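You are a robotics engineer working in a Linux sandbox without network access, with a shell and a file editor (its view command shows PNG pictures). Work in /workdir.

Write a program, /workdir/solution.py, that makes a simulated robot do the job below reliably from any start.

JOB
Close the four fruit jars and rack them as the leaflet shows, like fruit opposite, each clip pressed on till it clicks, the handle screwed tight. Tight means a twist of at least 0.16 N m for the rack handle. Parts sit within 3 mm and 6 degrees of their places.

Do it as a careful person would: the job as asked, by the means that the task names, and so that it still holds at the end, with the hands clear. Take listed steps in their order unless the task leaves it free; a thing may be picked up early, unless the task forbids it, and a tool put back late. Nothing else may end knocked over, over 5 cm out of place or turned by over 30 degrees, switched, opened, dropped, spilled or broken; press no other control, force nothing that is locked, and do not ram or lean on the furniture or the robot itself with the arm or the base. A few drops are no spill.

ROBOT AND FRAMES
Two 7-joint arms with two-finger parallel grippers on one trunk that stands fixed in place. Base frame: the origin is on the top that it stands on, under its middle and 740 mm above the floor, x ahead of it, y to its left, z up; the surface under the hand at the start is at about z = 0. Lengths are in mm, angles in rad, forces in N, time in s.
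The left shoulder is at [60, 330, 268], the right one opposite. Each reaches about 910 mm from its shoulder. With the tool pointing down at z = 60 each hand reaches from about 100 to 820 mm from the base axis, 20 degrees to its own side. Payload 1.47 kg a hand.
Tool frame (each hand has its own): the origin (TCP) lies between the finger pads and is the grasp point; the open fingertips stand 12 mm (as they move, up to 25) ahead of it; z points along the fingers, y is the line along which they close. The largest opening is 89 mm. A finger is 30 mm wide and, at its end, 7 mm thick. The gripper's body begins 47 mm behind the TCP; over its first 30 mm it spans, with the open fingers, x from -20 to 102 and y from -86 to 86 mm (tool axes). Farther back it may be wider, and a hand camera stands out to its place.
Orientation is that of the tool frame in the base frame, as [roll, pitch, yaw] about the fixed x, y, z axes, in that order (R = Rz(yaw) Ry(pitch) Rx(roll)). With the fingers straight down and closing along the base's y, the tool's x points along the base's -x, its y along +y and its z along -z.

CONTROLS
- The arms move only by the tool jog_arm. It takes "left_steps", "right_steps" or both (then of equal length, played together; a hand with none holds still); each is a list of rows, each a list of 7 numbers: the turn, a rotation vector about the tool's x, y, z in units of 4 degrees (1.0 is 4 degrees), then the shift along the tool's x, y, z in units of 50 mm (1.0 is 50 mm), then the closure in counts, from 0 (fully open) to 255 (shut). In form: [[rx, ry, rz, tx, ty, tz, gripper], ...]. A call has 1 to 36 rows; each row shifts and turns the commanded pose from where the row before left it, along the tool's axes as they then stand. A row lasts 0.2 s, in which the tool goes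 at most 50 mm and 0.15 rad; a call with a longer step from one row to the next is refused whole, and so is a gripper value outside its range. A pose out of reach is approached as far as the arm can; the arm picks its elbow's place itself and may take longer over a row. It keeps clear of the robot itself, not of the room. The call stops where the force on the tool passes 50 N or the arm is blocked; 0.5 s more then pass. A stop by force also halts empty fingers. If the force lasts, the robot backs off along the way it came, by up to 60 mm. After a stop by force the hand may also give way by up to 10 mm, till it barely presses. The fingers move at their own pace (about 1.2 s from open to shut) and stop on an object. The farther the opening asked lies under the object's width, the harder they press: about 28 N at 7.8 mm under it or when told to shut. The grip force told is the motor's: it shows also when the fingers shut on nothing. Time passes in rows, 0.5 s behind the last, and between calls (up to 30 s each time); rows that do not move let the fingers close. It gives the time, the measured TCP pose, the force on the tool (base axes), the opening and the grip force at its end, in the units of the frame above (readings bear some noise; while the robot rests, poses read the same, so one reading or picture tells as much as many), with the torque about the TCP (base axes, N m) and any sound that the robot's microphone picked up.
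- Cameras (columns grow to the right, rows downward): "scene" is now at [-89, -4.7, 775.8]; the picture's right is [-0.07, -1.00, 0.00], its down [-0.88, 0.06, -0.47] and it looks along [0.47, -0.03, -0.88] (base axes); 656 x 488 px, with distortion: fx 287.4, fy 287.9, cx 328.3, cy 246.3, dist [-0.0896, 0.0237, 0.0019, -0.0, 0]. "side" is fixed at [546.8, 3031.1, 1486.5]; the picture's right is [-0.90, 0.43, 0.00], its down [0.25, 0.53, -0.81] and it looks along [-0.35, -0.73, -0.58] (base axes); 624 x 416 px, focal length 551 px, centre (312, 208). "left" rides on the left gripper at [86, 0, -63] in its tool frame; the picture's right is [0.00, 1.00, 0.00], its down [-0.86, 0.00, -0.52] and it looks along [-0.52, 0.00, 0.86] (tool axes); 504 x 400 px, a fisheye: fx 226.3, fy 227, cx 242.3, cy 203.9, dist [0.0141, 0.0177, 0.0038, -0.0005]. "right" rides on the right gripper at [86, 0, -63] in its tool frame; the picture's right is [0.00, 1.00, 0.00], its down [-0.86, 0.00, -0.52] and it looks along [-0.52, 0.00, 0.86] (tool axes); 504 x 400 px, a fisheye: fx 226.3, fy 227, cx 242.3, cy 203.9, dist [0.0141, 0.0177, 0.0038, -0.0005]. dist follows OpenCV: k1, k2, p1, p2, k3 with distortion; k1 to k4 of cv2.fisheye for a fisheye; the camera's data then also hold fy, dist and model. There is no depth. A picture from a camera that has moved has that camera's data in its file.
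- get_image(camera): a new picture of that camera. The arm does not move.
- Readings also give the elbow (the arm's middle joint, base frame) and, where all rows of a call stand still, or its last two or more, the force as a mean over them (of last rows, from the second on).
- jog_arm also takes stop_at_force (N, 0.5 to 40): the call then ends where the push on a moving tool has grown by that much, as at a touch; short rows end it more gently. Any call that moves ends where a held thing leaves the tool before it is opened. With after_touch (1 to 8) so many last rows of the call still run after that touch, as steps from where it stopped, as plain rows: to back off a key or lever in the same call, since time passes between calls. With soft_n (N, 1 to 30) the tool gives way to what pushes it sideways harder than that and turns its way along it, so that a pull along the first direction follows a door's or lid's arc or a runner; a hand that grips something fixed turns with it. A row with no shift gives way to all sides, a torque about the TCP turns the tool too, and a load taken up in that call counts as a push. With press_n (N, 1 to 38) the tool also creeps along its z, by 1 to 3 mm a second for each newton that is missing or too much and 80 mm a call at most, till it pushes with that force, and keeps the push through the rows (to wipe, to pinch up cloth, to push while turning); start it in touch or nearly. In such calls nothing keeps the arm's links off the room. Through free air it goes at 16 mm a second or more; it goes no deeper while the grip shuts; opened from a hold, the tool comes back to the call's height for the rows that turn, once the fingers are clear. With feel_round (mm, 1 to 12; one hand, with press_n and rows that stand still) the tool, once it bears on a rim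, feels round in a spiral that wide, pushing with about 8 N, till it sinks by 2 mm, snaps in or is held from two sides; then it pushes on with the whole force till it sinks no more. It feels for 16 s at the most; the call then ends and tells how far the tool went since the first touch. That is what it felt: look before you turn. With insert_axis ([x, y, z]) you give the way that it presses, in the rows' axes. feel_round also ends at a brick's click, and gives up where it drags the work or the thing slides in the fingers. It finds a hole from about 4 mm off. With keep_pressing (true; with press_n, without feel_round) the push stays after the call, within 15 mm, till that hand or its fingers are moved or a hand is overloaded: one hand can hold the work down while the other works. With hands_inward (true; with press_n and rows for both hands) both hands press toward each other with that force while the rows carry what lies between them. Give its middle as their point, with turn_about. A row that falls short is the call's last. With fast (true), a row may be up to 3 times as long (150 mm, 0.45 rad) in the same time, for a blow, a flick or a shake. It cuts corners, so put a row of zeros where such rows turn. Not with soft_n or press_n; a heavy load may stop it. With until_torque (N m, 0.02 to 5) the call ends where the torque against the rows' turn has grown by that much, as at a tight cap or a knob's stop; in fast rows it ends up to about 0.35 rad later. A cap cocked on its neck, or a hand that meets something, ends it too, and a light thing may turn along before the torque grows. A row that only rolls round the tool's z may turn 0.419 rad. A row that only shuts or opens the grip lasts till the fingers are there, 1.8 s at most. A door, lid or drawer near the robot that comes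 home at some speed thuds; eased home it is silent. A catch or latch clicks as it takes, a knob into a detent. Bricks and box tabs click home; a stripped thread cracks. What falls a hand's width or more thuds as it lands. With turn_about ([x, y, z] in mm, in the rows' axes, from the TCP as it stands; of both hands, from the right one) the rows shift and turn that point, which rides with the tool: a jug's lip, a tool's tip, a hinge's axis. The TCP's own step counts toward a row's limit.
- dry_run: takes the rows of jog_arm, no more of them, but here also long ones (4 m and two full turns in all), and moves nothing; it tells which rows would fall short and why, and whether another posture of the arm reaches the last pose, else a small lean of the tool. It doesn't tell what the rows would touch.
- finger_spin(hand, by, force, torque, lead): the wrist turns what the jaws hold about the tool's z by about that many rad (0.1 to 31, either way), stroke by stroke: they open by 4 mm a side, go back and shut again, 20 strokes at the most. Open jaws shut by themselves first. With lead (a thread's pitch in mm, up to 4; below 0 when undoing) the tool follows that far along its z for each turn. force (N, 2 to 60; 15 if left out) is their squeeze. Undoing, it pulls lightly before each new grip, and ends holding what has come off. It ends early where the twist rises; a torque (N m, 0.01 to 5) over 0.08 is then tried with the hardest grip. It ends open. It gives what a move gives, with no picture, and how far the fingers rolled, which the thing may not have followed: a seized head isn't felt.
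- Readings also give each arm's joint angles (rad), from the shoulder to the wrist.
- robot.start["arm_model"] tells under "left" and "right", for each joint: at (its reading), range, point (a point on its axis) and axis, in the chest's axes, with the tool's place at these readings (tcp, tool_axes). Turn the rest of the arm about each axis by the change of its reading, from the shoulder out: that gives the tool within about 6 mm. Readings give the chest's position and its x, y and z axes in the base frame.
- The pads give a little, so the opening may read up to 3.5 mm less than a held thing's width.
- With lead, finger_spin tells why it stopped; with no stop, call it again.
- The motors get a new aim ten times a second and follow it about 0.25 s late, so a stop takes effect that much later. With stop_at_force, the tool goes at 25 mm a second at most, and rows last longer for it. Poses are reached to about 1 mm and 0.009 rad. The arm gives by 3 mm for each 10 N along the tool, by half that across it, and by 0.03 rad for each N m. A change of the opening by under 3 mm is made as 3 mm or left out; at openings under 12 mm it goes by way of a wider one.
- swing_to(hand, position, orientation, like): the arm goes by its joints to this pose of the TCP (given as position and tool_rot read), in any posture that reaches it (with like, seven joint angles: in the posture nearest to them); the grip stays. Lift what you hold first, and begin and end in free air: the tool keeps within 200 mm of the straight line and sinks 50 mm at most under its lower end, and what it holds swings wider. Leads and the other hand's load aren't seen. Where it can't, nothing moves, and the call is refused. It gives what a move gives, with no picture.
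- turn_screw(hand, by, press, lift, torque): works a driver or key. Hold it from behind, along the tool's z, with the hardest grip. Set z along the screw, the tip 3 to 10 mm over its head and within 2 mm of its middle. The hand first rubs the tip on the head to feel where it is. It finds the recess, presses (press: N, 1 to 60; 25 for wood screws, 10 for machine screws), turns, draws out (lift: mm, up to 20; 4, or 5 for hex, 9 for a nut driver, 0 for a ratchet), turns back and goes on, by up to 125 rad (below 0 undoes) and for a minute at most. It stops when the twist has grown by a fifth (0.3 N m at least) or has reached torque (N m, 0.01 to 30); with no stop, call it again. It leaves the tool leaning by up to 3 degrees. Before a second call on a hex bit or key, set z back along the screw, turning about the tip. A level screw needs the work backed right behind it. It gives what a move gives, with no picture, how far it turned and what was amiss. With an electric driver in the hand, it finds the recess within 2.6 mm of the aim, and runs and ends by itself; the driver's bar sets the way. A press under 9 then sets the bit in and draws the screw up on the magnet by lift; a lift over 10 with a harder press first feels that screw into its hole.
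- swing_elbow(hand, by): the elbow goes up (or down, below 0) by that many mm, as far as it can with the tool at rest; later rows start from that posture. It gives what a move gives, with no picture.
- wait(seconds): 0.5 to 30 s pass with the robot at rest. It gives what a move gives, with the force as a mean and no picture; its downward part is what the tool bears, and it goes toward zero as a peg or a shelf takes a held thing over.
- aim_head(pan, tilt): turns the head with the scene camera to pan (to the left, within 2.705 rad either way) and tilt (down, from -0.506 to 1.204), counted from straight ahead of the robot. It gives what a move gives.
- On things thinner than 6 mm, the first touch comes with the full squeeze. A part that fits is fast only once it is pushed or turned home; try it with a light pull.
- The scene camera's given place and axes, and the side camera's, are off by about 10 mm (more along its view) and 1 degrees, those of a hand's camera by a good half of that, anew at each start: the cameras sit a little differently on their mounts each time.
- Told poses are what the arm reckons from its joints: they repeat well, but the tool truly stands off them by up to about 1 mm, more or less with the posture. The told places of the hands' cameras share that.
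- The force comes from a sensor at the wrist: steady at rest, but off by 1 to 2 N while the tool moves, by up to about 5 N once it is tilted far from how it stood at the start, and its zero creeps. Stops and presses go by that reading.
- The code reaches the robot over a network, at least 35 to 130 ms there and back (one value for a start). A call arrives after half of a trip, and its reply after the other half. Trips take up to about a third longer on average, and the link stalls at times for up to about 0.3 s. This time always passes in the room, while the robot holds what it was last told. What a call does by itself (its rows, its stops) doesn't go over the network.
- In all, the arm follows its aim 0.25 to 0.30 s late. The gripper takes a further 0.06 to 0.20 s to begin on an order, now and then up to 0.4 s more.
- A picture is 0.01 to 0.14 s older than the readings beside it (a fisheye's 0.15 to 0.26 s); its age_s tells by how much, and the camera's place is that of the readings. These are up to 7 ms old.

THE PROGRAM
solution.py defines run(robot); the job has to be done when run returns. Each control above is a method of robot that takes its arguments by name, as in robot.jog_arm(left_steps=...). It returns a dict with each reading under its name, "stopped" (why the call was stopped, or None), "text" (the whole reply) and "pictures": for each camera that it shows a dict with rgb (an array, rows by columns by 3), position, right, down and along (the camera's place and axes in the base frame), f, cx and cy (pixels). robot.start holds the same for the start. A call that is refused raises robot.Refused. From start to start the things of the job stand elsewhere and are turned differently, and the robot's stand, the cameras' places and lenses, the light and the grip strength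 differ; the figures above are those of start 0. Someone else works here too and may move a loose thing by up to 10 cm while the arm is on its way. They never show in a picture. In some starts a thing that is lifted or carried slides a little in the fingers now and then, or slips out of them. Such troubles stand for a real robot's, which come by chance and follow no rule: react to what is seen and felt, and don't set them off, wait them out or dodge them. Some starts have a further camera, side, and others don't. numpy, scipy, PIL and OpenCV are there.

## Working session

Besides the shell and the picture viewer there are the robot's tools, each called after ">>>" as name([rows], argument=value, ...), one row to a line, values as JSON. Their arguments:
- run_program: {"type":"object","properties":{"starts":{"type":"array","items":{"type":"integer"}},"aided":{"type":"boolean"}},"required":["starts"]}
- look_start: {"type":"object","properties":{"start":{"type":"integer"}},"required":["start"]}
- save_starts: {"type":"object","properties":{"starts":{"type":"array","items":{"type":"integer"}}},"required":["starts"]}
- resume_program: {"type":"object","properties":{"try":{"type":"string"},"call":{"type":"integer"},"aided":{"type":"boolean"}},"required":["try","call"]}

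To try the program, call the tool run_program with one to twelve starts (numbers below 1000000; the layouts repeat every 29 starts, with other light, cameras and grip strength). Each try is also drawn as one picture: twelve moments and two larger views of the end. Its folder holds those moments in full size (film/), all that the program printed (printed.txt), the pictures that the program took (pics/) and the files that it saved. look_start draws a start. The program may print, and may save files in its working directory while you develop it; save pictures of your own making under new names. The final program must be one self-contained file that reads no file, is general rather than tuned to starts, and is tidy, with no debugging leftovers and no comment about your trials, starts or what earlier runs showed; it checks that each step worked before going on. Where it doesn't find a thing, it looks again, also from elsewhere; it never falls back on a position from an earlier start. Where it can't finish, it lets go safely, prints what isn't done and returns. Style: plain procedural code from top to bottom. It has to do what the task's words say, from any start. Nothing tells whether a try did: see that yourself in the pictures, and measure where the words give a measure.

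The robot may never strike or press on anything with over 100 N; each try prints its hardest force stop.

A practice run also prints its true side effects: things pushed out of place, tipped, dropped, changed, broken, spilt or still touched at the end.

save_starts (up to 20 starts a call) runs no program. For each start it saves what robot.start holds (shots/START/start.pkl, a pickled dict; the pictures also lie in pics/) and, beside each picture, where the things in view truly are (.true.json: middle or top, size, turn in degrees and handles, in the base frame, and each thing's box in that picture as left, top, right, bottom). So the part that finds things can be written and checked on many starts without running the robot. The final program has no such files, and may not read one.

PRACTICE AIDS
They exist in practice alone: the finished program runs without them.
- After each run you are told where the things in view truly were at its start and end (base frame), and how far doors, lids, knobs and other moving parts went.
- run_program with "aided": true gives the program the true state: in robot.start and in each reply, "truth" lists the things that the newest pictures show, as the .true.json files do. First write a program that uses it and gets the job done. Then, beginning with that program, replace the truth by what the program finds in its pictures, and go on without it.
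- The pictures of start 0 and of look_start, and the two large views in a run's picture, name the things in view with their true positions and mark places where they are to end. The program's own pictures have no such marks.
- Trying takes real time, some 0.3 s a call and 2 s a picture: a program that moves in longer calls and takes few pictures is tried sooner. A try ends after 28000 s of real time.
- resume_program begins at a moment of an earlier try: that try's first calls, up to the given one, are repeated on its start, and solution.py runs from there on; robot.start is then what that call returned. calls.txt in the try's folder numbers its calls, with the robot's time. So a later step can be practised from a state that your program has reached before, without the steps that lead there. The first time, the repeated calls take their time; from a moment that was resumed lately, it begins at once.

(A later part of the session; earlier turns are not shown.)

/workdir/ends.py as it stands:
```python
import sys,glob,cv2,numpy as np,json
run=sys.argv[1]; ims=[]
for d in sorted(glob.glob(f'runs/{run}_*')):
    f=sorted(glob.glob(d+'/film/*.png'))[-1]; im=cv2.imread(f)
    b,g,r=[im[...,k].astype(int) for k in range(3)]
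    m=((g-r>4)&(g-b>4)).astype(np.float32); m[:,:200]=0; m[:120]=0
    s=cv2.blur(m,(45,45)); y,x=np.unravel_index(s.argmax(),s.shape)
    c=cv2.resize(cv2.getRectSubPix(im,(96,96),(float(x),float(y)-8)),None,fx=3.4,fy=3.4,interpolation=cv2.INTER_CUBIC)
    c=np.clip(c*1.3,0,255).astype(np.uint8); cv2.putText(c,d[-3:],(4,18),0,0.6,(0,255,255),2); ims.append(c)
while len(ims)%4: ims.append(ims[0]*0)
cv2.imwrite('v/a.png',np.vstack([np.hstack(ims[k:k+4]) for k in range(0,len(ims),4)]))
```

View /workdir/v/a.png

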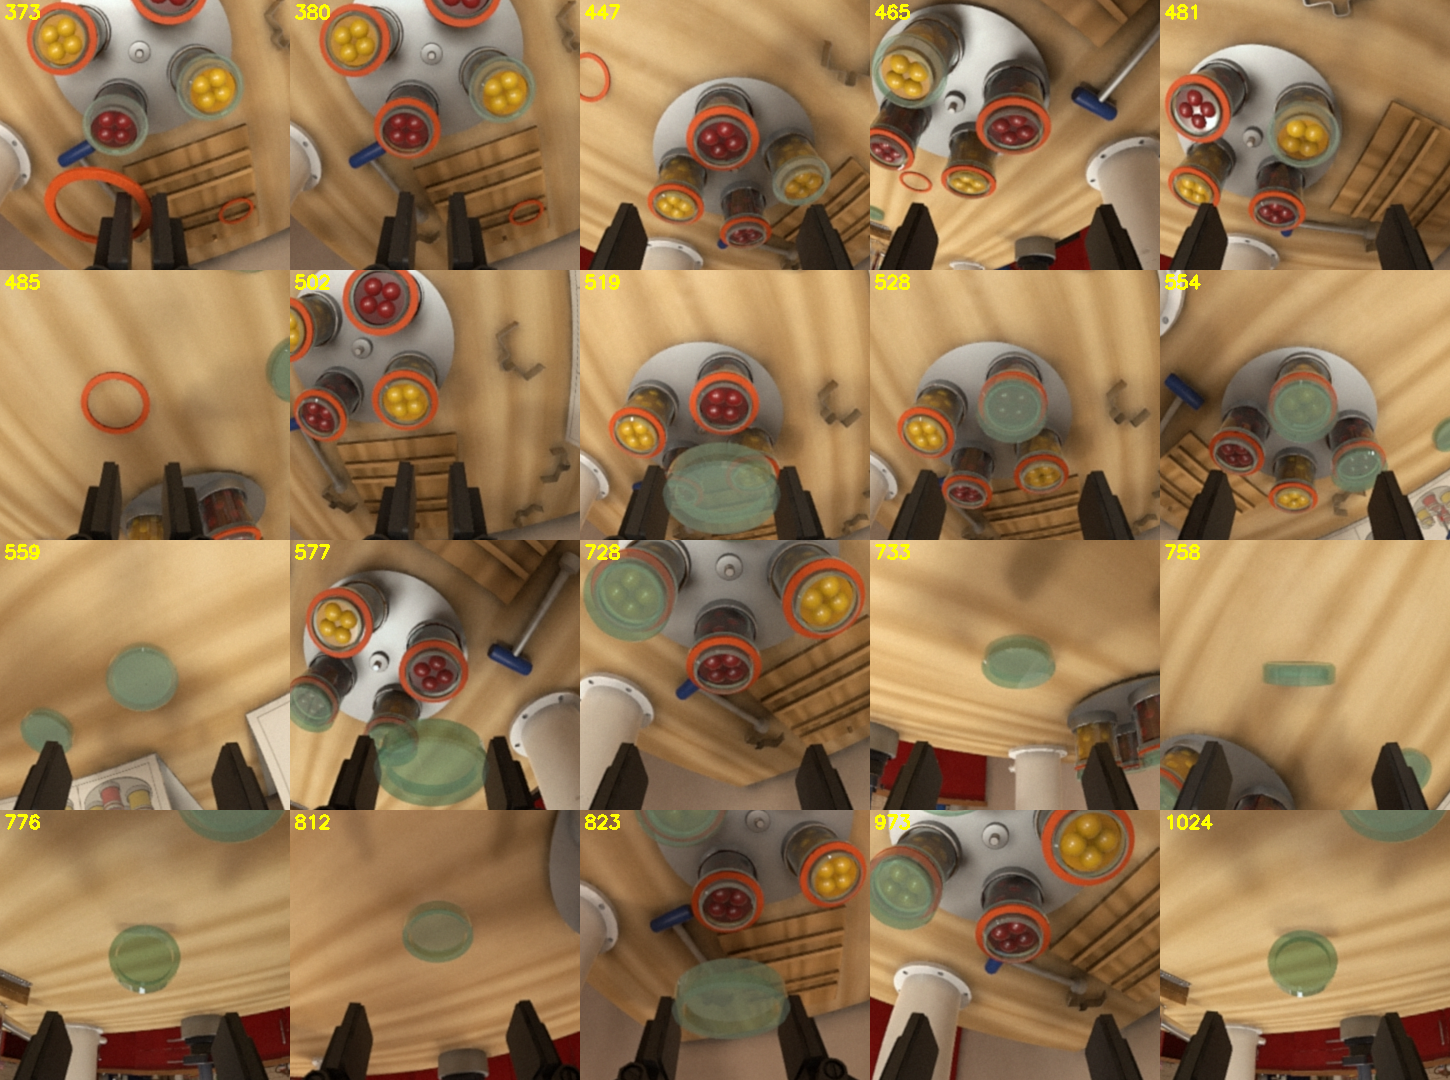

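>>> run_program(starts=[262,263,264,265,266,267,268,269,270,271,272,273], aided=false)

```text
start 262: the program ran to its end; ended at 1276 s after 856 calls; force stops 0; side effects: none; picture: runs/056_start262/film.png
truly, at the start (base frame, mm): preserving rack middle [361.0, -37.0, 15.0], turned -82.0 degrees; cherry jar middle [240.0, 125.0, 35.0], turned -94.0 degrees; rubber ring middle [175.0, -244.0, 18.0], turned -80.0 degrees; glass lid middle [177.0, 347.0, 7.0], turned -111.0 degrees; yellow plum jar middle [327.0, 132.0, 35.0], turned -77.0 degrees; rubber ring middle [190.0, -332.0, 18.0], turned -80.0 degrees; glass lid middle [352.0, 324.0, 7.0], turned -176.0 degrees; cherry jar middle [164.0, 231.0, 35.0], turned -59.0 degrees; rubber ring middle [263.0, -229.0, 18.0], turned -80.0 degrees; glass lid middle [422.0, 137.0, 7.0], turned -83.0 degrees; yellow plum jar middle [347.0, 243.0, 35.0], turned -78.0 degrees; rubber ring middle [279.0, -317.0, 18.0], turned -80.0 degrees; glass lid middle [444.0, 234.0, 7.0], turned -116.0 degrees; spring clip middle [138.0, -42.0, 8.0], turned 104.0 degrees; spring clip middle [529.0, -388.0, 8.0], turned -21.0 degrees; spring clip middle [431.0, -262.0, 8.0], turned -166.0 degrees
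truly, at the end (base frame, mm): preserving rack middle [361.0, -37.0, 15.0], turned -82.0 degrees; cherry jar middle [324.0, -86.0, 43.0], turned 162.0 degrees; rubber ring middle [313.0, 1.0, 70.0], turned -62.0 degrees; glass lid middle [399.0, 14.0, 78.0], turned -149.0 degrees; yellow plum jar middle [410.0, -75.0, 43.0], turned -80.0 degrees; rubber ring middle [408.0, -75.0, 70.0], turned -46.0 degrees; glass lid middle [313.0, 1.0, 78.0], turned 102.0 degrees; cherry jar middle [399.0, 14.0, 43.0], turned -43.0 degrees; rubber ring middle [399.0, 14.0, 70.0], turned -37.0 degrees; glass lid middle [409.0, -75.0, 78.0], turned -67.0 degrees; yellow plum jar middle [312.0, 1.0, 43.0], turned -141.0 degrees; rubber ring middle [324.0, -86.0, 70.0], turned -65.0 degrees; glass lid middle [324.0, -85.0, 78.0], turned -159.0 degrees; spring clip middle [399.0, 14.0, 79.0], turned -82.0 degrees; spring clip middle [324.0, -86.0, 79.0], turned -82.0 degrees; spring clip middle [312.0, 1.0, 79.0], turned -82.0 degrees
Starting a step over: the ring doesn't sit right.

start 263: the program ran to its end; ended at 1349 s after 950 calls; force stops 0; side effects: none; picture: runs/056_start263/film.png
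truly, at the start (base frame, mm): preserving rack middle [389.0, -290.0, 15.0], turned -90.0 degrees; cherry jar middle [155.0, 44.0, 35.0], turned 98.0 degrees; rubber ring middle [270.0, -475.0, 18.0], turned -92.0 degrees; glass lid middle [260.0, 124.0, 7.0], turned 128.0 degrees; yellow plum jar middle [469.0, -99.0, 35.0], turned -155.0 degrees; rubber ring middle [268.0, -565.0, 18.0], turned -92.0 degrees; glass lid middle [235.0, -90.0, 7.0], turned -126.0 degrees; cherry jar middle [381.0, -30.0, 35.0], turned 178.0 degrees; rubber ring middle [360.0, -477.0, 18.0], turned -92.0 degrees; glass lid middle [194.0, -265.0, 7.0], turned 65.0 degrees; yellow plum jar middle [457.0, 119.0, 35.0], turned -24.0 degrees; rubber ring middle [358.0, -567.0, 18.0], turned -92.0 degrees; glass lid middle [482.0, -4.0, 7.0], turned -47.0 degrees; spring clip middle [511.0, -377.0, 8.0], turned -101.0 degrees; spring clip middle [206.0, -369.0, 8.0], turned -151.0 degrees; spring clip middle [460.0, -506.0, 8.0], turned 93.0 degrees
truly, at the end (base frame, mm): preserving rack middle [389.0, -290.0, 15.0], turned -90.0 degrees; cherry jar middle [434.0, -247.0, 43.0], turned 24.0 degrees; rubber ring middle [435.0, -247.0, 70.0], turned -45.0 degrees; glass lid middle [435.0, -247.0, 78.0], turned 78.0 degrees; yellow plum jar middle [434.0, -335.0, 43.0], turned 135.0 degrees; rubber ring middle [345.0, -334.0, 70.0], turned -21.0 degrees; glass lid middle [344.0, -334.0, 78.0], turned -175.0 degrees; cherry jar middle [345.0, -334.0, 43.0], turned 87.0 degrees; rubber ring middle [347.0, -247.0, 70.0], turned -39.0 degrees; glass lid middle [433.0, -335.0, 78.0], turned 115.0 degrees; yellow plum jar middle [346.0, -247.0, 43.0], turned -34.0 degrees; rubber ring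 middle [433.0, -334.0, 70.0], turned -59.0 degrees; glass lid middle [347.0, -246.0, 78.0], turned -77.0 degrees; spring clip middle [346.0, -247.0, 79.0], turned 90.0 degrees; spring clip middle [434.0, -247.0, 79.0], turned -90.0 degrees; spring clip middle [345.0, -334.0, 79.0], turned 90.0 degrees

start 264: the program ran to its end; ended at 1334 s after 906 calls; force stops 0; side effects: none; picture: runs/056_start264/film.png
truly, at the start (base frame, mm): preserving rack middle [292.0, -285.0, 15.0], turned 94.0 degrees; cherry jar middle [352.0, -127.0, 35.0], turned -178.0 degrees; rubber ring middle [309.0, -480.0, 18.0], turned -90.0 degrees; glass lid middle [150.0, 57.0, 7.0], turned 82.0 degrees; yellow plum jar middle [488.0, -219.0, 35.0], turned -175.0 degrees; rubber ring middle [309.0, -570.0, 18.0], turned -90.0 degrees; glass lid middle [250.0, 58.0, 7.0], turned -103.0 degrees; cherry jar middle [184.0, -83.0, 35.0], turned 58.0 degrees; rubber ring middle [399.0, -480.0, 18.0], turned -90.0 degrees; glass lid middle [444.0, 73.0, 7.0], turned 111.0 degrees; yellow plum jar middle [336.0, -20.0, 35.0], turned -85.0 degrees; rubber ring middle [399.0, -570.0, 18.0], turned -90.0 degrees; glass lid middle [446.0, -44.0, 7.0], turned -157.0 degrees; spring clip middle [471.0, -338.0, 8.0], turned -29.0 degrees; spring clip middle [135.0, -456.0, 8.0], turned 93.0 degrees; spring clip middle [497.0, -548.0, 8.0], turned -160.0 degrees
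truly, at the end (base frame, mm): preserving rack middle [292.0, -286.0, 15.0], turned 94.0 degrees; cherry jar middle [252.0, -333.0, 43.0], turned -148.0 degrees; rubber ring middle [243.0, -246.0, 70.0], turned -35.0 degrees; glass lid middle [251.0, -333.0, 78.0], turned 35.0 degrees; yellow plum jar middle [338.0, -328.0, 43.0], turned 100.0 degrees; rubber ring middle [252.0, -333.0, 70.0], turned -13.0 degrees; glass lid middle [243.0, -246.0, 78.0], turned 91.0 degrees; cherry jar middle [333.0, -240.0, 43.0], turned -48.0 degrees; rubber ring middle [334.0, -240.0, 70.0], turned -173.0 degrees; glass lid middle [334.0, -240.0, 78.0], turned 84.0 degrees; yellow plum jar middle [244.0, -246.0, 43.0], turned -111.0 degrees; rubber ring middle [338.0, -328.0, 70.0], turned -36.0 degrees; glass lid middle [337.0, -328.0, 78.0], turned -164.0 degrees; spring clip middle [333.0, -240.0, 79.0], turned -87.0 degrees; spring clip middle [244.0, -246.0, 79.0], turned 94.0 degrees; spring clip middle [252.0, -333.0, 79.0], turned -86.0 degrees
Starting a step over: the cherry has slipped out of the fingers.
Starting a step over: the plum isn't between the fingers.
Starting a step over: the handle isn't where it was.

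start 265: the program ran to its end; ended at 1283 s after 860 calls; force stops 0; side effects: none; picture: runs/056_start265/film.png
truly, at the start (base frame, mm): preserving rack middle [354.0, -206.0, 15.0], turned -85.0 degrees; cherry jar middle [167.0, 21.0, 35.0], turned 145.0 degrees; rubber ring middle [238.0, -382.0, 18.0], turned -92.0 degrees; glass lid middle [388.0, 66.0, 7.0], turned -10.0 degrees; yellow plum jar middle [292.0, -24.0, 35.0], turned -78.0 degrees; rubber ring middle [235.0, -472.0, 18.0], turned -92.0 degrees; glass lid middle [278.0, 198.0, 7.0], turned 47.0 degrees; cherry jar middle [151.0, -209.0, 35.0], turned 90.0 degrees; rubber ring middle [328.0, -385.0, 18.0], turned -92.0 degrees; glass lid middle [443.0, -27.0, 7.0], turned -89.0 degrees; yellow plum jar middle [138.0, 237.0, 35.0], turned 42.0 degrees; rubber ring middle [325.0, -475.0, 18.0], turned -92.0 degrees; glass lid middle [371.0, 177.0, 7.0], turned -92.0 degrees; spring clip middle [174.0, -284.0, 8.0], turned 175.0 degrees; spring clip middle [448.0, -405.0, 21.0], turned 11.0 degrees; spring clip middle [459.0, -471.0, 8.0], turned -99.0 degrees
truly, at the end (base frame, mm): preserving rack middle [354.0, -207.0, 15.0], turned -85.0 degrees; cherry jar middle [395.0, -159.0, 43.0], turned 103.0 degrees; rubber ring middle [395.0, -160.0, 70.0], turned -75.0 degrees; glass lid middle [313.0, -254.0, 78.0], turned -37.0 degrees; yellow plum jar middle [402.0, -248.0, 43.0], turned -103.0 degrees; rubber ring middle [313.0, -254.0, 70.0], turned -37.0 degrees; glass lid middle [394.0, -160.0, 78.0], turned 1.0 degrees; cherry jar middle [313.0, -254.0, 43.0], turned 85.0 degrees; rubber ring middle [307.0, -167.0, 70.0], turned -56.0 degrees; glass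 lid middle [403.0, -248.0, 78.0], turned -134.0 degrees; yellow plum jar middle [307.0, -167.0, 43.0], turned 158.0 degrees; rubber ring middle [402.0, -249.0, 70.0], turned -60.0 degrees; glass lid middle [307.0, -167.0, 78.0], turned -137.0 degrees; spring clip middle [395.0, -159.0, 79.0], turned 95.0 degrees; spring clip middle [402.0, -248.0, 79.0], turned 95.0 degrees; spring clip middle [307.0, -167.0, 79.0], turned 95.0 degrees
Starting a step over: the handle isn't between the fingers.

start 266: the program ran to its end; ended at 1252 s after 871 calls; force stops 0; side effects: none; picture: runs/056_start266/film.png
truly, at the start (base frame, mm): preserving rack middle [419.0, -270.0, 15.0], turned -81.0 degrees; cherry jar middle [187.0, -86.0, 35.0], turned 178.0 degrees; rubber ring middle [309.0, -480.0, 18.0], turned -90.0 degrees; glass lid middle [197.0, 75.0, 7.0], turned 14.0 degrees; yellow plum jar middle [211.0, -424.0, 35.0], turned -60.0 degrees; rubber ring middle [309.0, -570.0, 18.0], turned -90.0 degrees; glass lid middle [313.0, 72.0, 7.0], turned -1.0 degrees; cherry jar middle [317.0, -16.0, 35.0], turned -88.0 degrees; rubber ring middle [399.0, -480.0, 18.0], turned -90.0 degrees; glass lid middle [276.0, -98.0, 7.0], turned -178.0 degrees; yellow plum jar middle [409.0, 97.0, 35.0], turned -140.0 degrees; rubber ring middle [399.0, -570.0, 18.0], turned -90.0 degrees; glass lid middle [430.0, -101.0, 7.0], turned -143.0 degrees; spring clip middle [125.0, -529.0, 8.0], turned 79.0 degrees; spring clip middle [243.0, -701.0, 8.0], turned 171.0 degrees; spring clip middle [610.0, -570.0, 8.0], turned -23.0 degrees
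truly, at the end (base frame, mm): preserving rack middle [420.0, -270.0, 15.0], turned -81.0 degrees; cherry jar middle [384.0, -322.0, 43.0], turned 47.0 degrees; rubber ring middle [370.0, -234.0, 70.0], turned -50.0 degrees; glass lid middle [455.0, -220.0, 78.0], turned -48.0 degrees; yellow plum jar middle [471.0, -307.0, 43.0], turned -23.0 degrees; rubber ring middle [384.0, -322.0, 70.0], turned -48.0 degrees; glass lid middle [371.0, -234.0, 78.0], turned -42.0 degrees; cherry jar middle [456.0, -220.0, 43.0], turned -128.0 degrees; rubber ring middle [455.0, -220.0, 70.0], turned -52.0 degrees; glass lid middle [384.0, -322.0, 78.0], turned 161.0 degrees; yellow plum jar middle [370.0, -234.0, 43.0], turned -101.0 degrees; rubber ring middle [471.0, -307.0, 70.0], turned -52.0 degrees; glass lid middle [470.0, -307.0, 78.0], turned -144.0 degrees; spring clip middle [456.0, -220.0, 79.0], turned 99.0 degrees; spring clip middle [471.0, -307.0, 79.0], turned 99.0 degrees; spring clip middle [370.0, -234.0, 79.0], turned 99.0 degrees
Starting a step over: the cherry isn't between the fingers.

start 267: the program ran to its end; ended at 1445 s after 956 calls; force stops 0; side effects: none; picture: runs/056_start267/film.png
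truly, at the start (base frame, mm): preserving rack middle [371.0, -41.0, 15.0], turned 85.0 degrees; cherry jar middle [161.0, -48.0, 35.0], turned -130.0 degrees; rubber ring middle [259.0, -230.0, 18.0], turned -90.0 degrees; glass lid middle [195.0, 259.0, 7.0], turned 56.0 degrees; yellow plum jar middle [236.0, 161.0, 35.0], turned -57.0 degrees; rubber ring middle [259.0, -320.0, 18.0], turned -90.0 degrees; glass lid middle [443.0, 374.0, 7.0], turned 90.0 degrees; cherry jar middle [100.0, 59.0, 35.0], turned 15.0 degrees; rubber ring middle [349.0, -230.0, 18.0], turned -90.0 degrees; glass lid middle [433.0, 215.0, 7.0], turned 78.0 degrees; yellow plum jar middle [437.0, 123.0, 35.0], turned 118.0 degrees; rubber ring middle [349.0, -320.0, 18.0], turned -90.0 degrees; glass lid middle [305.0, 322.0, 7.0], turned 120.0 degrees; spring clip middle [139.0, -164.0, 8.0], turned -92.0 degrees; spring clip middle [423.0, -252.0, 8.0], turned 89.0 degrees; spring clip middle [430.0, -455.0, 8.0], turned -168.0 degrees
truly, at the end (base frame, mm): preserving rack middle [371.0, -40.0, 15.0], turned 85.0 degrees; cherry jar middle [324.0, -79.0, 43.0], turned -166.0 degrees; rubber ring middle [333.0, 8.0, 70.0], turned -46.0 degrees; glass lid middle [324.0, -78.0, 78.0], turned 0.0 degrees; yellow plum jar middle [333.0, 8.0, 43.0], turned 8.0 degrees; rubber ring middle [413.0, -88.0, 70.0], turned -67.0 degrees; glass lid middle [420.0, 0.0, 78.0], turned 34.0 degrees; cherry jar middle [420.0, 0.0, 43.0], turned 57.0 degrees; rubber ring middle [420.0, 0.0, 70.0], turned -66.0 degrees; glass lid middle [413.0, -88.0, 78.0], turned 11.0 degrees; yellow plum jar middle [412.0, -88.0, 43.0], turned 102.0 degrees; rubber ring middle [324.0, -79.0, 70.0], turned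 -45.0 degrees; glass lid middle [334.0, 8.0, 78.0], turned 64.0 degrees; spring clip middle [420.0, 0.0, 79.0], turned -96.0 degrees; spring clip middle [333.0, 8.0, 79.0], turned -96.0 degrees; spring clip middle [412.0, -88.0, 79.0], turned 85.0 degrees
Starting a step over: the lid isn't between the fingers.

start 268: the program ran to its end; ended at 619 s after 418 calls; force stops 0; side effects: none; picture: runs/056_start268/film.png
truly, at the start (base frame, mm): preserving rack middle [185.0, -46.0, 15.0], turned 10.0 degrees; cherry jar middle [184.0, 233.0, 35.0], turned -120.0 degrees; rubber ring middle [259.0, -230.0, 18.0], turned -90.0 degrees; glass lid middle [314.0, 138.0, 7.0], turned 176.0 degrees; yellow plum jar middle [311.0, 248.0, 35.0], turned 44.0 degrees; rubber ring middle [259.0, -320.0, 18.0], turned -90.0 degrees; glass lid middle [519.0, 203.0, 7.0], turned -178.0 degrees; cherry jar middle [351.0, 14.0, 35.0], turned 171.0 degrees; rubber ring middle [349.0, -230.0, 18.0], turned -90.0 degrees; glass lid middle [417.0, 106.0, 7.0], turned -165.0 degrees; yellow plum jar middle [216.0, 355.0, 35.0], turned -14.0 degrees; rubber ring middle [349.0, -320.0, 18.0], turned -90.0 degrees; glass lid middle [407.0, 209.0, 7.0], turned -112.0 degrees; spring clip middle [302.0, -434.0, 8.0], turned -150.0 degrees; spring clip middle [564.0, -362.0, 8.0], turned -90.0 degrees; spring clip middle [414.0, -448.0, 8.0], turned 55.0 degrees
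truly, at the end (base frame, mm): preserving rack middle [185.0, -46.0, 15.0], turned 10.0 degrees; cherry jar middle [222.0, 4.0, 43.0], turned -101.0 degrees; rubber ring middle [222.0, 5.0, 70.0], turned -29.0 degrees; glass lid middle [314.0, 138.0, 7.0], turned 176.0 degrees; yellow plum jar middle [235.0, -83.0, 43.0], turned 24.0 degrees; rubber ring middle [150.0, -97.0, 70.0], turned -90.0 degrees; glass lid middle [183.0, -33.0, 33.0], turned -23.0 degrees; cherry jar middle [150.0, -98.0, 43.0], turned -169.0 degrees; rubber ring middle [133.0, -10.0, 70.0], turned -30.0 degrees; glass lid middle [417.0, 106.0, 7.0], turned -165.0 degrees; yellow plum jar middle [133.0, -10.0, 43.0], turned 45.0 degrees; rubber ring middle [236.0, -83.0, 70.0], turned -88.0 degrees; glass lid middle [222.0, 4.0, 78.0], turned -153.0 degrees; spring clip middle [302.0, -434.0, 8.0], turned -150.0 degrees; spring clip middle [564.0, -362.0, 8.0], turned -90.0 degrees; spring clip middle [414.0, -448.0, 8.0], turned 55.0 degrees
Starting a step over: the rack doesn't stay put.
Starting a step over: can't get to a free spot: out of reach.
Starting a step over: can't get to a free spot: out of reach.
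Starting a step over: can't get to a free spot: out of reach.
Starting a step over: can't get to a free spot: out of reach.
Starting a step over: can't get to a free spot: out of reach.
Starting a step over: can't get to a free spot: out of reach.
Starting a step over: can't get to a free spot: out of reach.
Starting a step over: can't get to a free spot: out of reach.
Starting a step over: can't get to a free spot: out of reach.
Starting a step over: can't get to a free spot: out of reach.
Starting a step over: can't get to a free spot: out of reach.
Starting a step over: can't get to a free spot: out of reach.
Starting a step over: can't get to a free spot: out of reach.
Starting a step over: can't get to a free spot: out of reach.
Starting a step over: can't get to a free spot: out of reach.
Starting a step over: can't get to a free spot: out of reach.
Starting a step over: can't get to a free spot: out of reach.
Starting a step over: can't get to a free spot: out of reach.
Starting a step over: can't get to a free spot: out of reach.
Starting a step over: can't get to a free spot: out of reach.
Starting a step over: can't get to a free spot: out of reach.
Starting a step over: can't get to a free spot: out of reach.
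Starting a step over: can't get to a free spot: out of reach.
Starting a step over: can't get to a free spot: out of reach.
Starting a step over: can't get to a free spot: out of reach.
Starting a step over: can't get to a free spot: out of reach.
Starting a step over: can't get to a free spot: out of reach.
Not done: 3 of the lids not in place.
Not done: 4 of the clips not in place.
Not done: the handle not screwed tight.

start 269: the program ran to its end; ended at 1593 s after 1028 calls; force stops 0; side effects: none; picture: runs/056_start269/film.png
truly, at the start (base frame, mm): preserving rack middle [300.0, -46.0, 15.0], turned 10.0 degrees; cherry jar middle [111.0, 67.0, 35.0], turned 52.0 degrees; rubber ring middle [226.0, -267.0, 18.0], turned -84.0 degrees; glass lid middle [421.0, 195.0, 7.0], turned -88.0 degrees; yellow plum jar middle [296.0, 167.0, 35.0], turned -68.0 degrees; rubber ring middle [236.0, -356.0, 18.0], turned -84.0 degrees; glass lid middle [256.0, 334.0, 7.0], turned -163.0 degrees; cherry jar middle [63.0, 217.0, 35.0], turned -77.0 degrees; rubber ring middle [316.0, -258.0, 18.0], turned -84.0 degrees; glass lid middle [391.0, 111.0, 7.0], turned -90.0 degrees; yellow plum jar middle [345.0, 303.0, 35.0], turned 3.0 degrees; rubber ring middle [325.0, -347.0, 18.0], turned -84.0 degrees; glass lid middle [431.0, 326.0, 7.0], turned 41.0 degrees; spring clip middle [461.0, 71.0, 8.0], turned -93.0 degrees; spring clip middle [462.0, -142.0, 8.0], turned -93.0 degrees; spring clip middle [489.0, -319.0, 8.0], turned 138.0 degrees
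truly, at the end (base frame, mm): preserving rack middle [299.0, -45.0, 15.0], turned 10.0 degrees; cherry jar middle [264.0, -95.0, 43.0], turned 72.0 degrees; rubber ring middle [250.0, -9.0, 70.0], turned -65.0 degrees; glass lid middle [265.0, -94.0, 78.0], turned -89.0 degrees; yellow plum jar middle [350.0, -82.0, 43.0], turned -49.0 degrees; rubber ring middle [351.0, -83.0, 70.0], turned -69.0 degrees; glass lid middle [334.0, 5.0, 78.0], turned 156.0 degrees; cherry jar middle [335.0, 5.0, 43.0], turned 63.0 degrees; rubber ring middle [335.0, 5.0, 70.0], turned -44.0 degrees; glass lid middle [350.0, -83.0, 78.0], turned -72.0 degrees; yellow plum jar middle [249.0, -9.0, 43.0], turned -17.0 degrees; rubber ring middle [264.0, -94.0, 70.0], turned -82.0 degrees; glass lid middle [249.0, -8.0, 78.0], turned 0.0 degrees; spring clip middle [350.0, -82.0, 79.0], turned -81.0 degrees; spring clip middle [335.0, 5.0, 79.0], turned -81.0 degrees; spring clip middle [249.0, -9.0, 79.0], turned 99.0 degrees
Starting a step over: the cherry isn't where it was.

start 270: the program ran to its end; ended at 1281 s after 874 calls; force stops 0; side effects: none; picture: runs/056_start270/film.png
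truly, at the start (base frame, mm): preserving rack middle [365.0, -202.0, 15.0], turned -98.0 degrees; cherry jar middle [157.0, -164.0, 35.0], turned 143.0 degrees; rubber ring middle [259.0, -380.0, 18.0], turned -90.0 degrees; glass lid middle [254.0, 156.0, 7.0], turned -15.0 degrees; yellow plum jar middle [200.0, -49.0, 35.0], turned 11.0 degrees; rubber ring middle [259.0, -470.0, 18.0], turned -90.0 degrees; glass lid middle [291.0, 8.0, 7.0], turned 176.0 degrees; cherry jar middle [142.0, 63.0, 35.0], turned -114.0 degrees; rubber ring middle [349.0, -380.0, 18.0], turned -90.0 degrees; glass lid middle [433.0, -20.0, 7.0], turned -82.0 degrees; yellow plum jar middle [398.0, 171.0, 35.0], turned -117.0 degrees; rubber ring middle [349.0, -470.0, 18.0], turned -90.0 degrees; glass lid middle [371.0, 83.0, 7.0], turned -93.0 degrees; spring clip middle [447.0, -373.0, 21.0], turned 7.0 degrees; spring clip middle [247.0, -604.0, 8.0], turned 19.0 degrees; spring clip middle [532.0, -461.0, 8.0], turned -101.0 degrees
truly, at the end (base frame, mm): preserving rack middle [365.0, -202.0, 15.0], turned -98.0 degrees; cherry jar middle [315.0, -240.0, 43.0], turned 165.0 degrees; rubber ring middle [329.0, -152.0, 70.0], turned -69.0 degrees; glass lid middle [416.0, -164.0, 78.0], turned -54.0 degrees; yellow plum jar middle [401.0, -253.0, 43.0], turned -46.0 degrees; rubber ring middle [401.0, -253.0, 70.0], turned -46.0 degrees; glass lid middle [315.0, -241.0, 78.0], turned 117.0 degrees; cherry jar middle [416.0, -164.0, 43.0], turned 147.0 degrees; rubber ring middle [416.0, -164.0, 70.0], turned -46.0 degrees; glass lid middle [400.0, -252.0, 78.0], turned -120.0 degrees; yellow plum jar middle [329.0, -152.0, 43.0], turned -57.0 degrees; rubber ring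 middle [315.0, -241.0, 70.0], turned -70.0 degrees; glass lid middle [328.0, -153.0, 78.0], turned -112.0 degrees; spring clip middle [416.0, -164.0, 79.0], turned 82.0 degrees; spring clip middle [401.0, -253.0, 79.0], turned 82.0 degrees; spring clip middle [329.0, -152.0, 79.0], turned 82.0 degrees
Starting a step over: the clip doesn't let the fingers down.

start 271: the program ran to its end; ended at 1391 s after 949 calls; force stops 0; side effects: none; picture: runs/056_start271/film.png
truly, at the start (base frame, mm): preserving rack middle [389.0, -290.0, 15.0], turned -90.0 degrees; cherry jar middle [215.0, -314.0, 35.0], turned 105.0 degrees; rubber ring middle [309.0, -480.0, 18.0], turned -90.0 degrees; glass lid middle [355.0, 93.0, 7.0], turned 93.0 degrees; yellow plum jar middle [403.0, -117.0, 35.0], turned -88.0 degrees; rubber ring middle [309.0, -570.0, 18.0], turned -90.0 degrees; glass lid middle [465.0, 98.0, 7.0], turned -139.0 degrees; cherry jar middle [314.0, -115.0, 35.0], turned 152.0 degrees; rubber ring middle [399.0, -480.0, 18.0], turned -90.0 degrees; glass lid middle [483.0, -105.0, 7.0], turned 95.0 degrees; yellow plum jar middle [393.0, -22.0, 35.0], turned -172.0 degrees; rubber ring middle [399.0, -570.0, 18.0], turned -90.0 degrees; glass lid middle [164.0, -200.0, 7.0], turned -1.0 degrees; spring clip middle [588.0, -583.0, 8.0], turned -29.0 degrees; spring clip middle [188.0, -418.0, 8.0], turned -49.0 degrees; spring clip middle [511.0, -287.0, 8.0], turned -90.0 degrees
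truly, at the end (base frame, mm): preserving rack middle [389.0, -290.0, 15.0], turned -90.0 degrees; cherry jar middle [346.0, -335.0, 43.0], turned 135.0 degrees; rubber ring middle [345.0, -245.0, 70.0], turned -59.0 degrees; glass lid middle [345.0, -244.0, 78.0], turned 23.0 degrees; yellow plum jar middle [433.0, -335.0, 43.0], turned -78.0 degrees; rubber ring middle [433.0, -335.0, 70.0], turned -37.0 degrees; glass lid middle [434.0, -246.0, 78.0], turned -171.0 degrees; cherry jar middle [433.0, -245.0, 43.0], turned -175.0 degrees; rubber ring middle [433.0, -245.0, 70.0], turned -58.0 degrees; glass lid middle [346.0, -335.0, 78.0], turned 65.0 degrees; yellow plum jar middle [345.0, -245.0, 43.0], turned 98.0 degrees; rubber ring middle [346.0, -335.0, 70.0], turned -57.0 degrees; glass lid middle [432.0, -335.0, 78.0], turned 113.0 degrees; spring clip middle [433.0, -335.0, 79.0], turned 90.0 degrees; spring clip middle [345.0, -245.0, 79.0], turned 90.0 degrees; spring clip middle [433.0, -245.0, 79.0], turned 93.0 degrees

start 272: the program ran to its end; ended at 1308 s after 892 calls; force stops 0; side effects: none; picture: runs/056_start272/film.png
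truly, at the start (base frame, mm): preserving rack middle [418.0, -109.0, 15.0], turned -92.0 degrees; cherry jar middle [235.0, -23.0, 35.0], turned 0.0 degrees; rubber ring middle [296.0, -296.0, 18.0], turned -88.0 degrees; glass lid middle [242.0, 313.0, 7.0], turned 71.0 degrees; yellow plum jar middle [357.0, 61.0, 35.0], turned -96.0 degrees; rubber ring middle [299.0, -386.0, 18.0], turned -88.0 degrees; glass lid middle [454.0, 303.0, 7.0], turned -176.0 degrees; cherry jar middle [143.0, 233.0, 35.0], turned -32.0 degrees; rubber ring middle [386.0, -293.0, 18.0], turned -88.0 degrees; glass lid middle [460.0, 83.0, 7.0], turned 88.0 degrees; yellow plum jar middle [349.0, 187.0, 35.0], turned 154.0 degrees; rubber ring middle [389.0, -383.0, 18.0], turned -88.0 degrees; glass lid middle [433.0, 188.0, 7.0], turned -91.0 degrees; spring clip middle [499.0, -370.0, 8.0], turned -143.0 degrees; spring clip middle [205.0, -274.0, 8.0], turned -76.0 degrees; spring clip middle [479.0, -474.0, 8.0], turned -68.0 degrees
truly, at the end (base frame, mm): preserving rack middle [419.0, -108.0, 15.0], turned -92.0 degrees; cherry jar middle [374.0, -150.0, 43.0], turned -91.0 degrees; rubber ring middle [376.0, -63.0, 70.0], turned -59.0 degrees; glass lid middle [465.0, -64.0, 78.0], turned 39.0 degrees; yellow plum jar middle [460.0, -153.0, 43.0], turned -8.0 degrees; rubber ring middle [461.0, -153.0, 70.0], turned -58.0 degrees; glass lid middle [377.0, -63.0, 78.0], turned 152.0 degrees; cherry jar middle [465.0, -65.0, 43.0], turned -63.0 degrees; rubber ring middle [465.0, -65.0, 70.0], turned -56.0 degrees; glass lid middle [461.0, -153.0, 78.0], turned 77.0 degrees; yellow plum jar middle [377.0, -63.0, 43.0], turned 162.0 degrees; rubber ring middle [375.0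, -149.0, 70.0], turned -37.0 degrees; glass lid middle [375.0, -150.0, 78.0], turned -102.0 degrees; spring clip middle [377.0, -63.0, 79.0], turned 88.0 degrees; spring clip middle [465.0, -65.0, 79.0], turned -92.0 degrees; spring clip middle [460.0, -153.0, 79.0], turned 88.0 degrees

start 273: the program ran to its end; ended at 1531 s after 1024 calls; force stops 0; side effects: none; picture: runs/056_start273/film.png
truly, at the start (base frame, mm): preserving rack middle [382.0, -304.0, 15.0], turned -89.0 degrees; cherry jar middle [170.0, -300.0, 35.0], turned -8.0 degrees; rubber ring middle [309.0, -480.0, 18.0], turned -90.0 degrees; glass lid middle [335.0, -91.0, 7.0], turned 165.0 degrees; yellow plum jar middle [149.0, -16.0, 35.0], turned -42.0 degrees; rubber ring middle [309.0, -570.0, 18.0], turned -90.0 degrees; glass lid middle [450.0, 92.0, 7.0], turned -117.0 degrees; cherry jar middle [279.0, 172.0, 35.0], turned 133.0 degrees; rubber ring middle [399.0, -480.0, 18.0], turned -90.0 degrees; glass lid middle [495.0, -85.0, 7.0], turned 90.0 degrees; yellow plum jar middle [299.0, 15.0, 35.0], turned 64.0 degrees; rubber ring middle [399.0, -570.0, 18.0], turned -90.0 degrees; glass lid middle [210.0, -127.0, 7.0], turned -141.0 degrees; spring clip middle [505.0, -573.0, 8.0], turned 148.0 degrees; spring clip middle [502.0, -458.0, 8.0], turned -126.0 degrees; spring clip middle [106.0, -449.0, 8.0], turned 0.0 degrees
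truly, at the end (base frame, mm): preserving rack middle [382.0, -304.0, 15.0], turned -89.0 degrees; cherry jar middle [340.0, -347.0, 43.0], turned -117.0 degrees; rubber ring middle [339.0, -259.0, 70.0], turned -58.0 degrees; glass lid middle [340.0, -347.0, 78.0], turned 116.0 degrees; yellow plum jar middle [427.0, -346.0, 43.0], turned -112.0 degrees; rubber ring middle [428.0, -346.0, 70.0], turned -133.0 degrees; glass lid middle [424.0, -258.0, 78.0], turned -145.0 degrees; cherry jar middle [425.0, -258.0, 43.0], turned -97.0 degrees; rubber ring middle [424.0, -257.0, 70.0], turned -60.0 degrees; glass lid middle [338.0, -259.0, 78.0], turned 80.0 degrees; yellow plum jar middle [339.0, -259.0, 43.0], turned -4.0 degrees; rubber ring middle [340.0, -347.0, 70.0], turned -38.0 degrees; glass lid middle [426.0, -346.0, 78.0], turned 170.0 degrees; spring clip middle [340.0, -347.0, 79.0], turned 91.0 degrees; spring clip middle [425.0, -258.0, 79.0], turned 92.0 degrees; spring clip middle [339.0, -259.0, 79.0], turned 91.0 degrees
Starting a step over: the cherry isn't where it was.
Starting a step over: the ring has slipped out of the fingers.
Starting a step over: the ring has slipped out of the fingers.
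Starting a step over: the clip isn't where it was.
```

```bash
cd /workdir && cmp solution.py sol_055.py && echo same && wc -l src/*.py && python ends.py 056 && ls runs/056_start268
```

```text
same
   521 src/p1_motion.py
   171 src/p2_camera.py
   173 src/p3_room.py
   494 src/p4_parts.py
   281 src/p5_survey.py
   631 src/p6_carry.py
   321 src/p7_job.py
  2592 total
calls.txt
film
film.png
pics
printed.txt
solution.py
```

View /workdir/v/a.png

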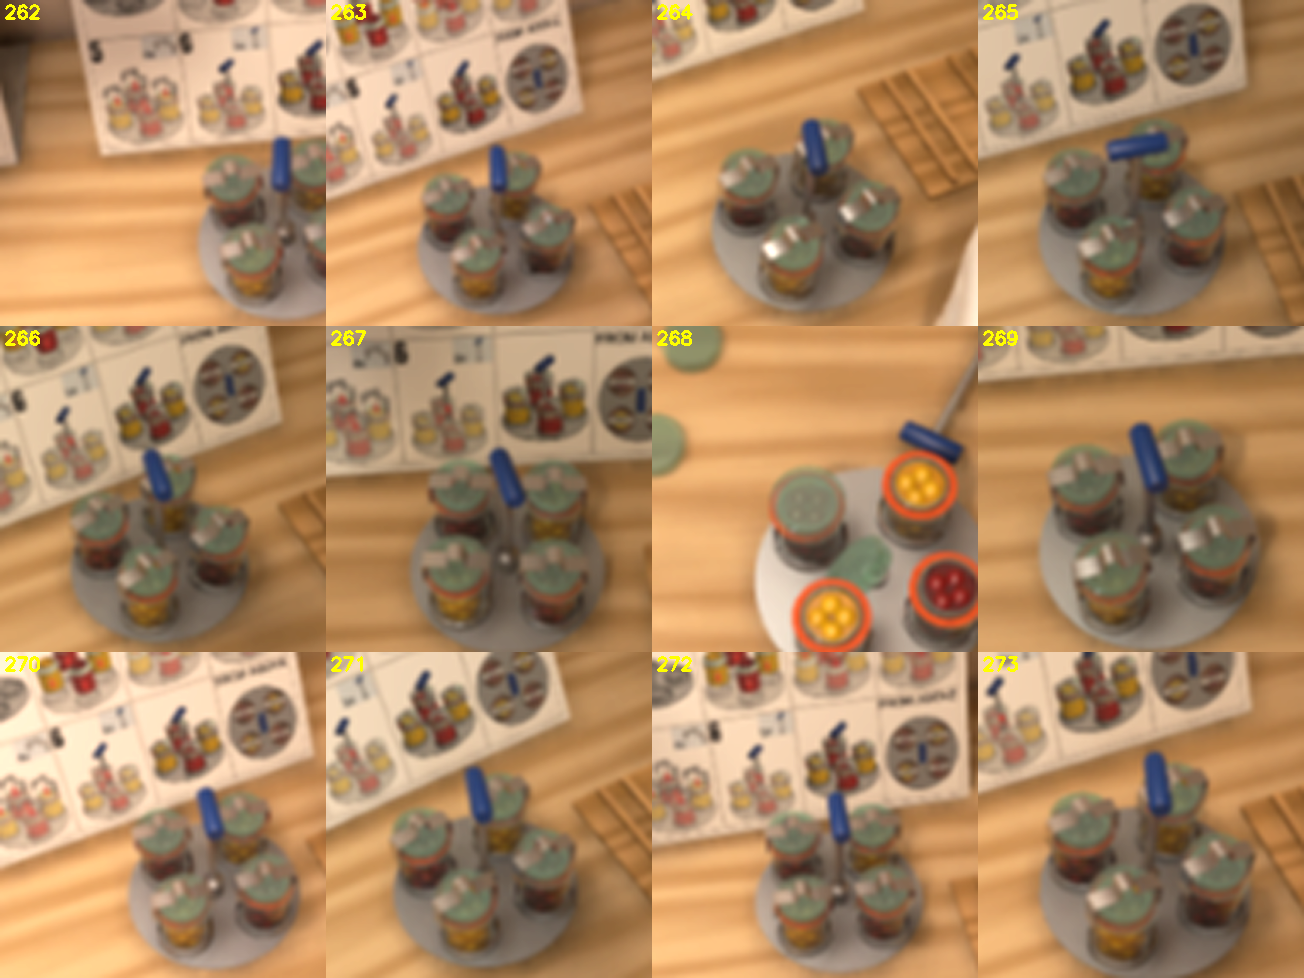

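```bash
cd /workdir && cat runs/056_start268/printed.txt | uniq -c | head -30 && tail -32 runs/056_start268/calls.txt | cut -c1-200 && ls runs/056_start268/pics | tail -24
```

```text
      1 Starting a step over: the rack doesn't stay put.
     27 Starting a step over: can't get to a free spot: out of reach.
      1 Not done: 3 of the lids not in place.
      1 Not done: 4 of the clips not in place.
      1 Not done: the handle not screwed tight.
387 543.0 s get_image
388 545.0 s swing_to
389 546.9 s swing_to
390 547.0 s get_image
391 549.5 s swing_to
392 551.7 s swing_to
393 554.0 s swing_to
394 554.0 s get_image
395 563.0 s swing_to
396 564.6 s swing_to
397 564.7 s get_image
398 566.5 s swing_to
399 568.0 s swing_to
400 568.0 s get_image
401 570.0 s swing_to
402 571.9 s swing_to
403 571.9 s get_image
404 574.4 s swing_to
405 576.7 s swing_to
406 579.0 s swing_to
407 579.0 s get_image
408 594.2 s jog_arm
409 601.8 s jog_arm
410 607.4 s jog_arm
411 608.8 s jog_arm
412 610.2 s jog_arm
413 611.2 s jog_arm
414 612.6 s swing_to
415 614.0 s swing_to
416 615.3 s swing_to
417 617.4 s swing_to
418 618.7 s swing_to
415_right.json
415_right.png
418_right.json
418_right.png
421_right.json
421_right.png
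425_right.json
425_right.png
429_right.json
429_right.png
432_right.json
432_right.png
435_right.json
435_right.png
439_right.json
439_right.png
442_right.json
442_right.png
446_right.json
446_right.png
449_right.json
449_right.png
453_right.json
453_right.png
```

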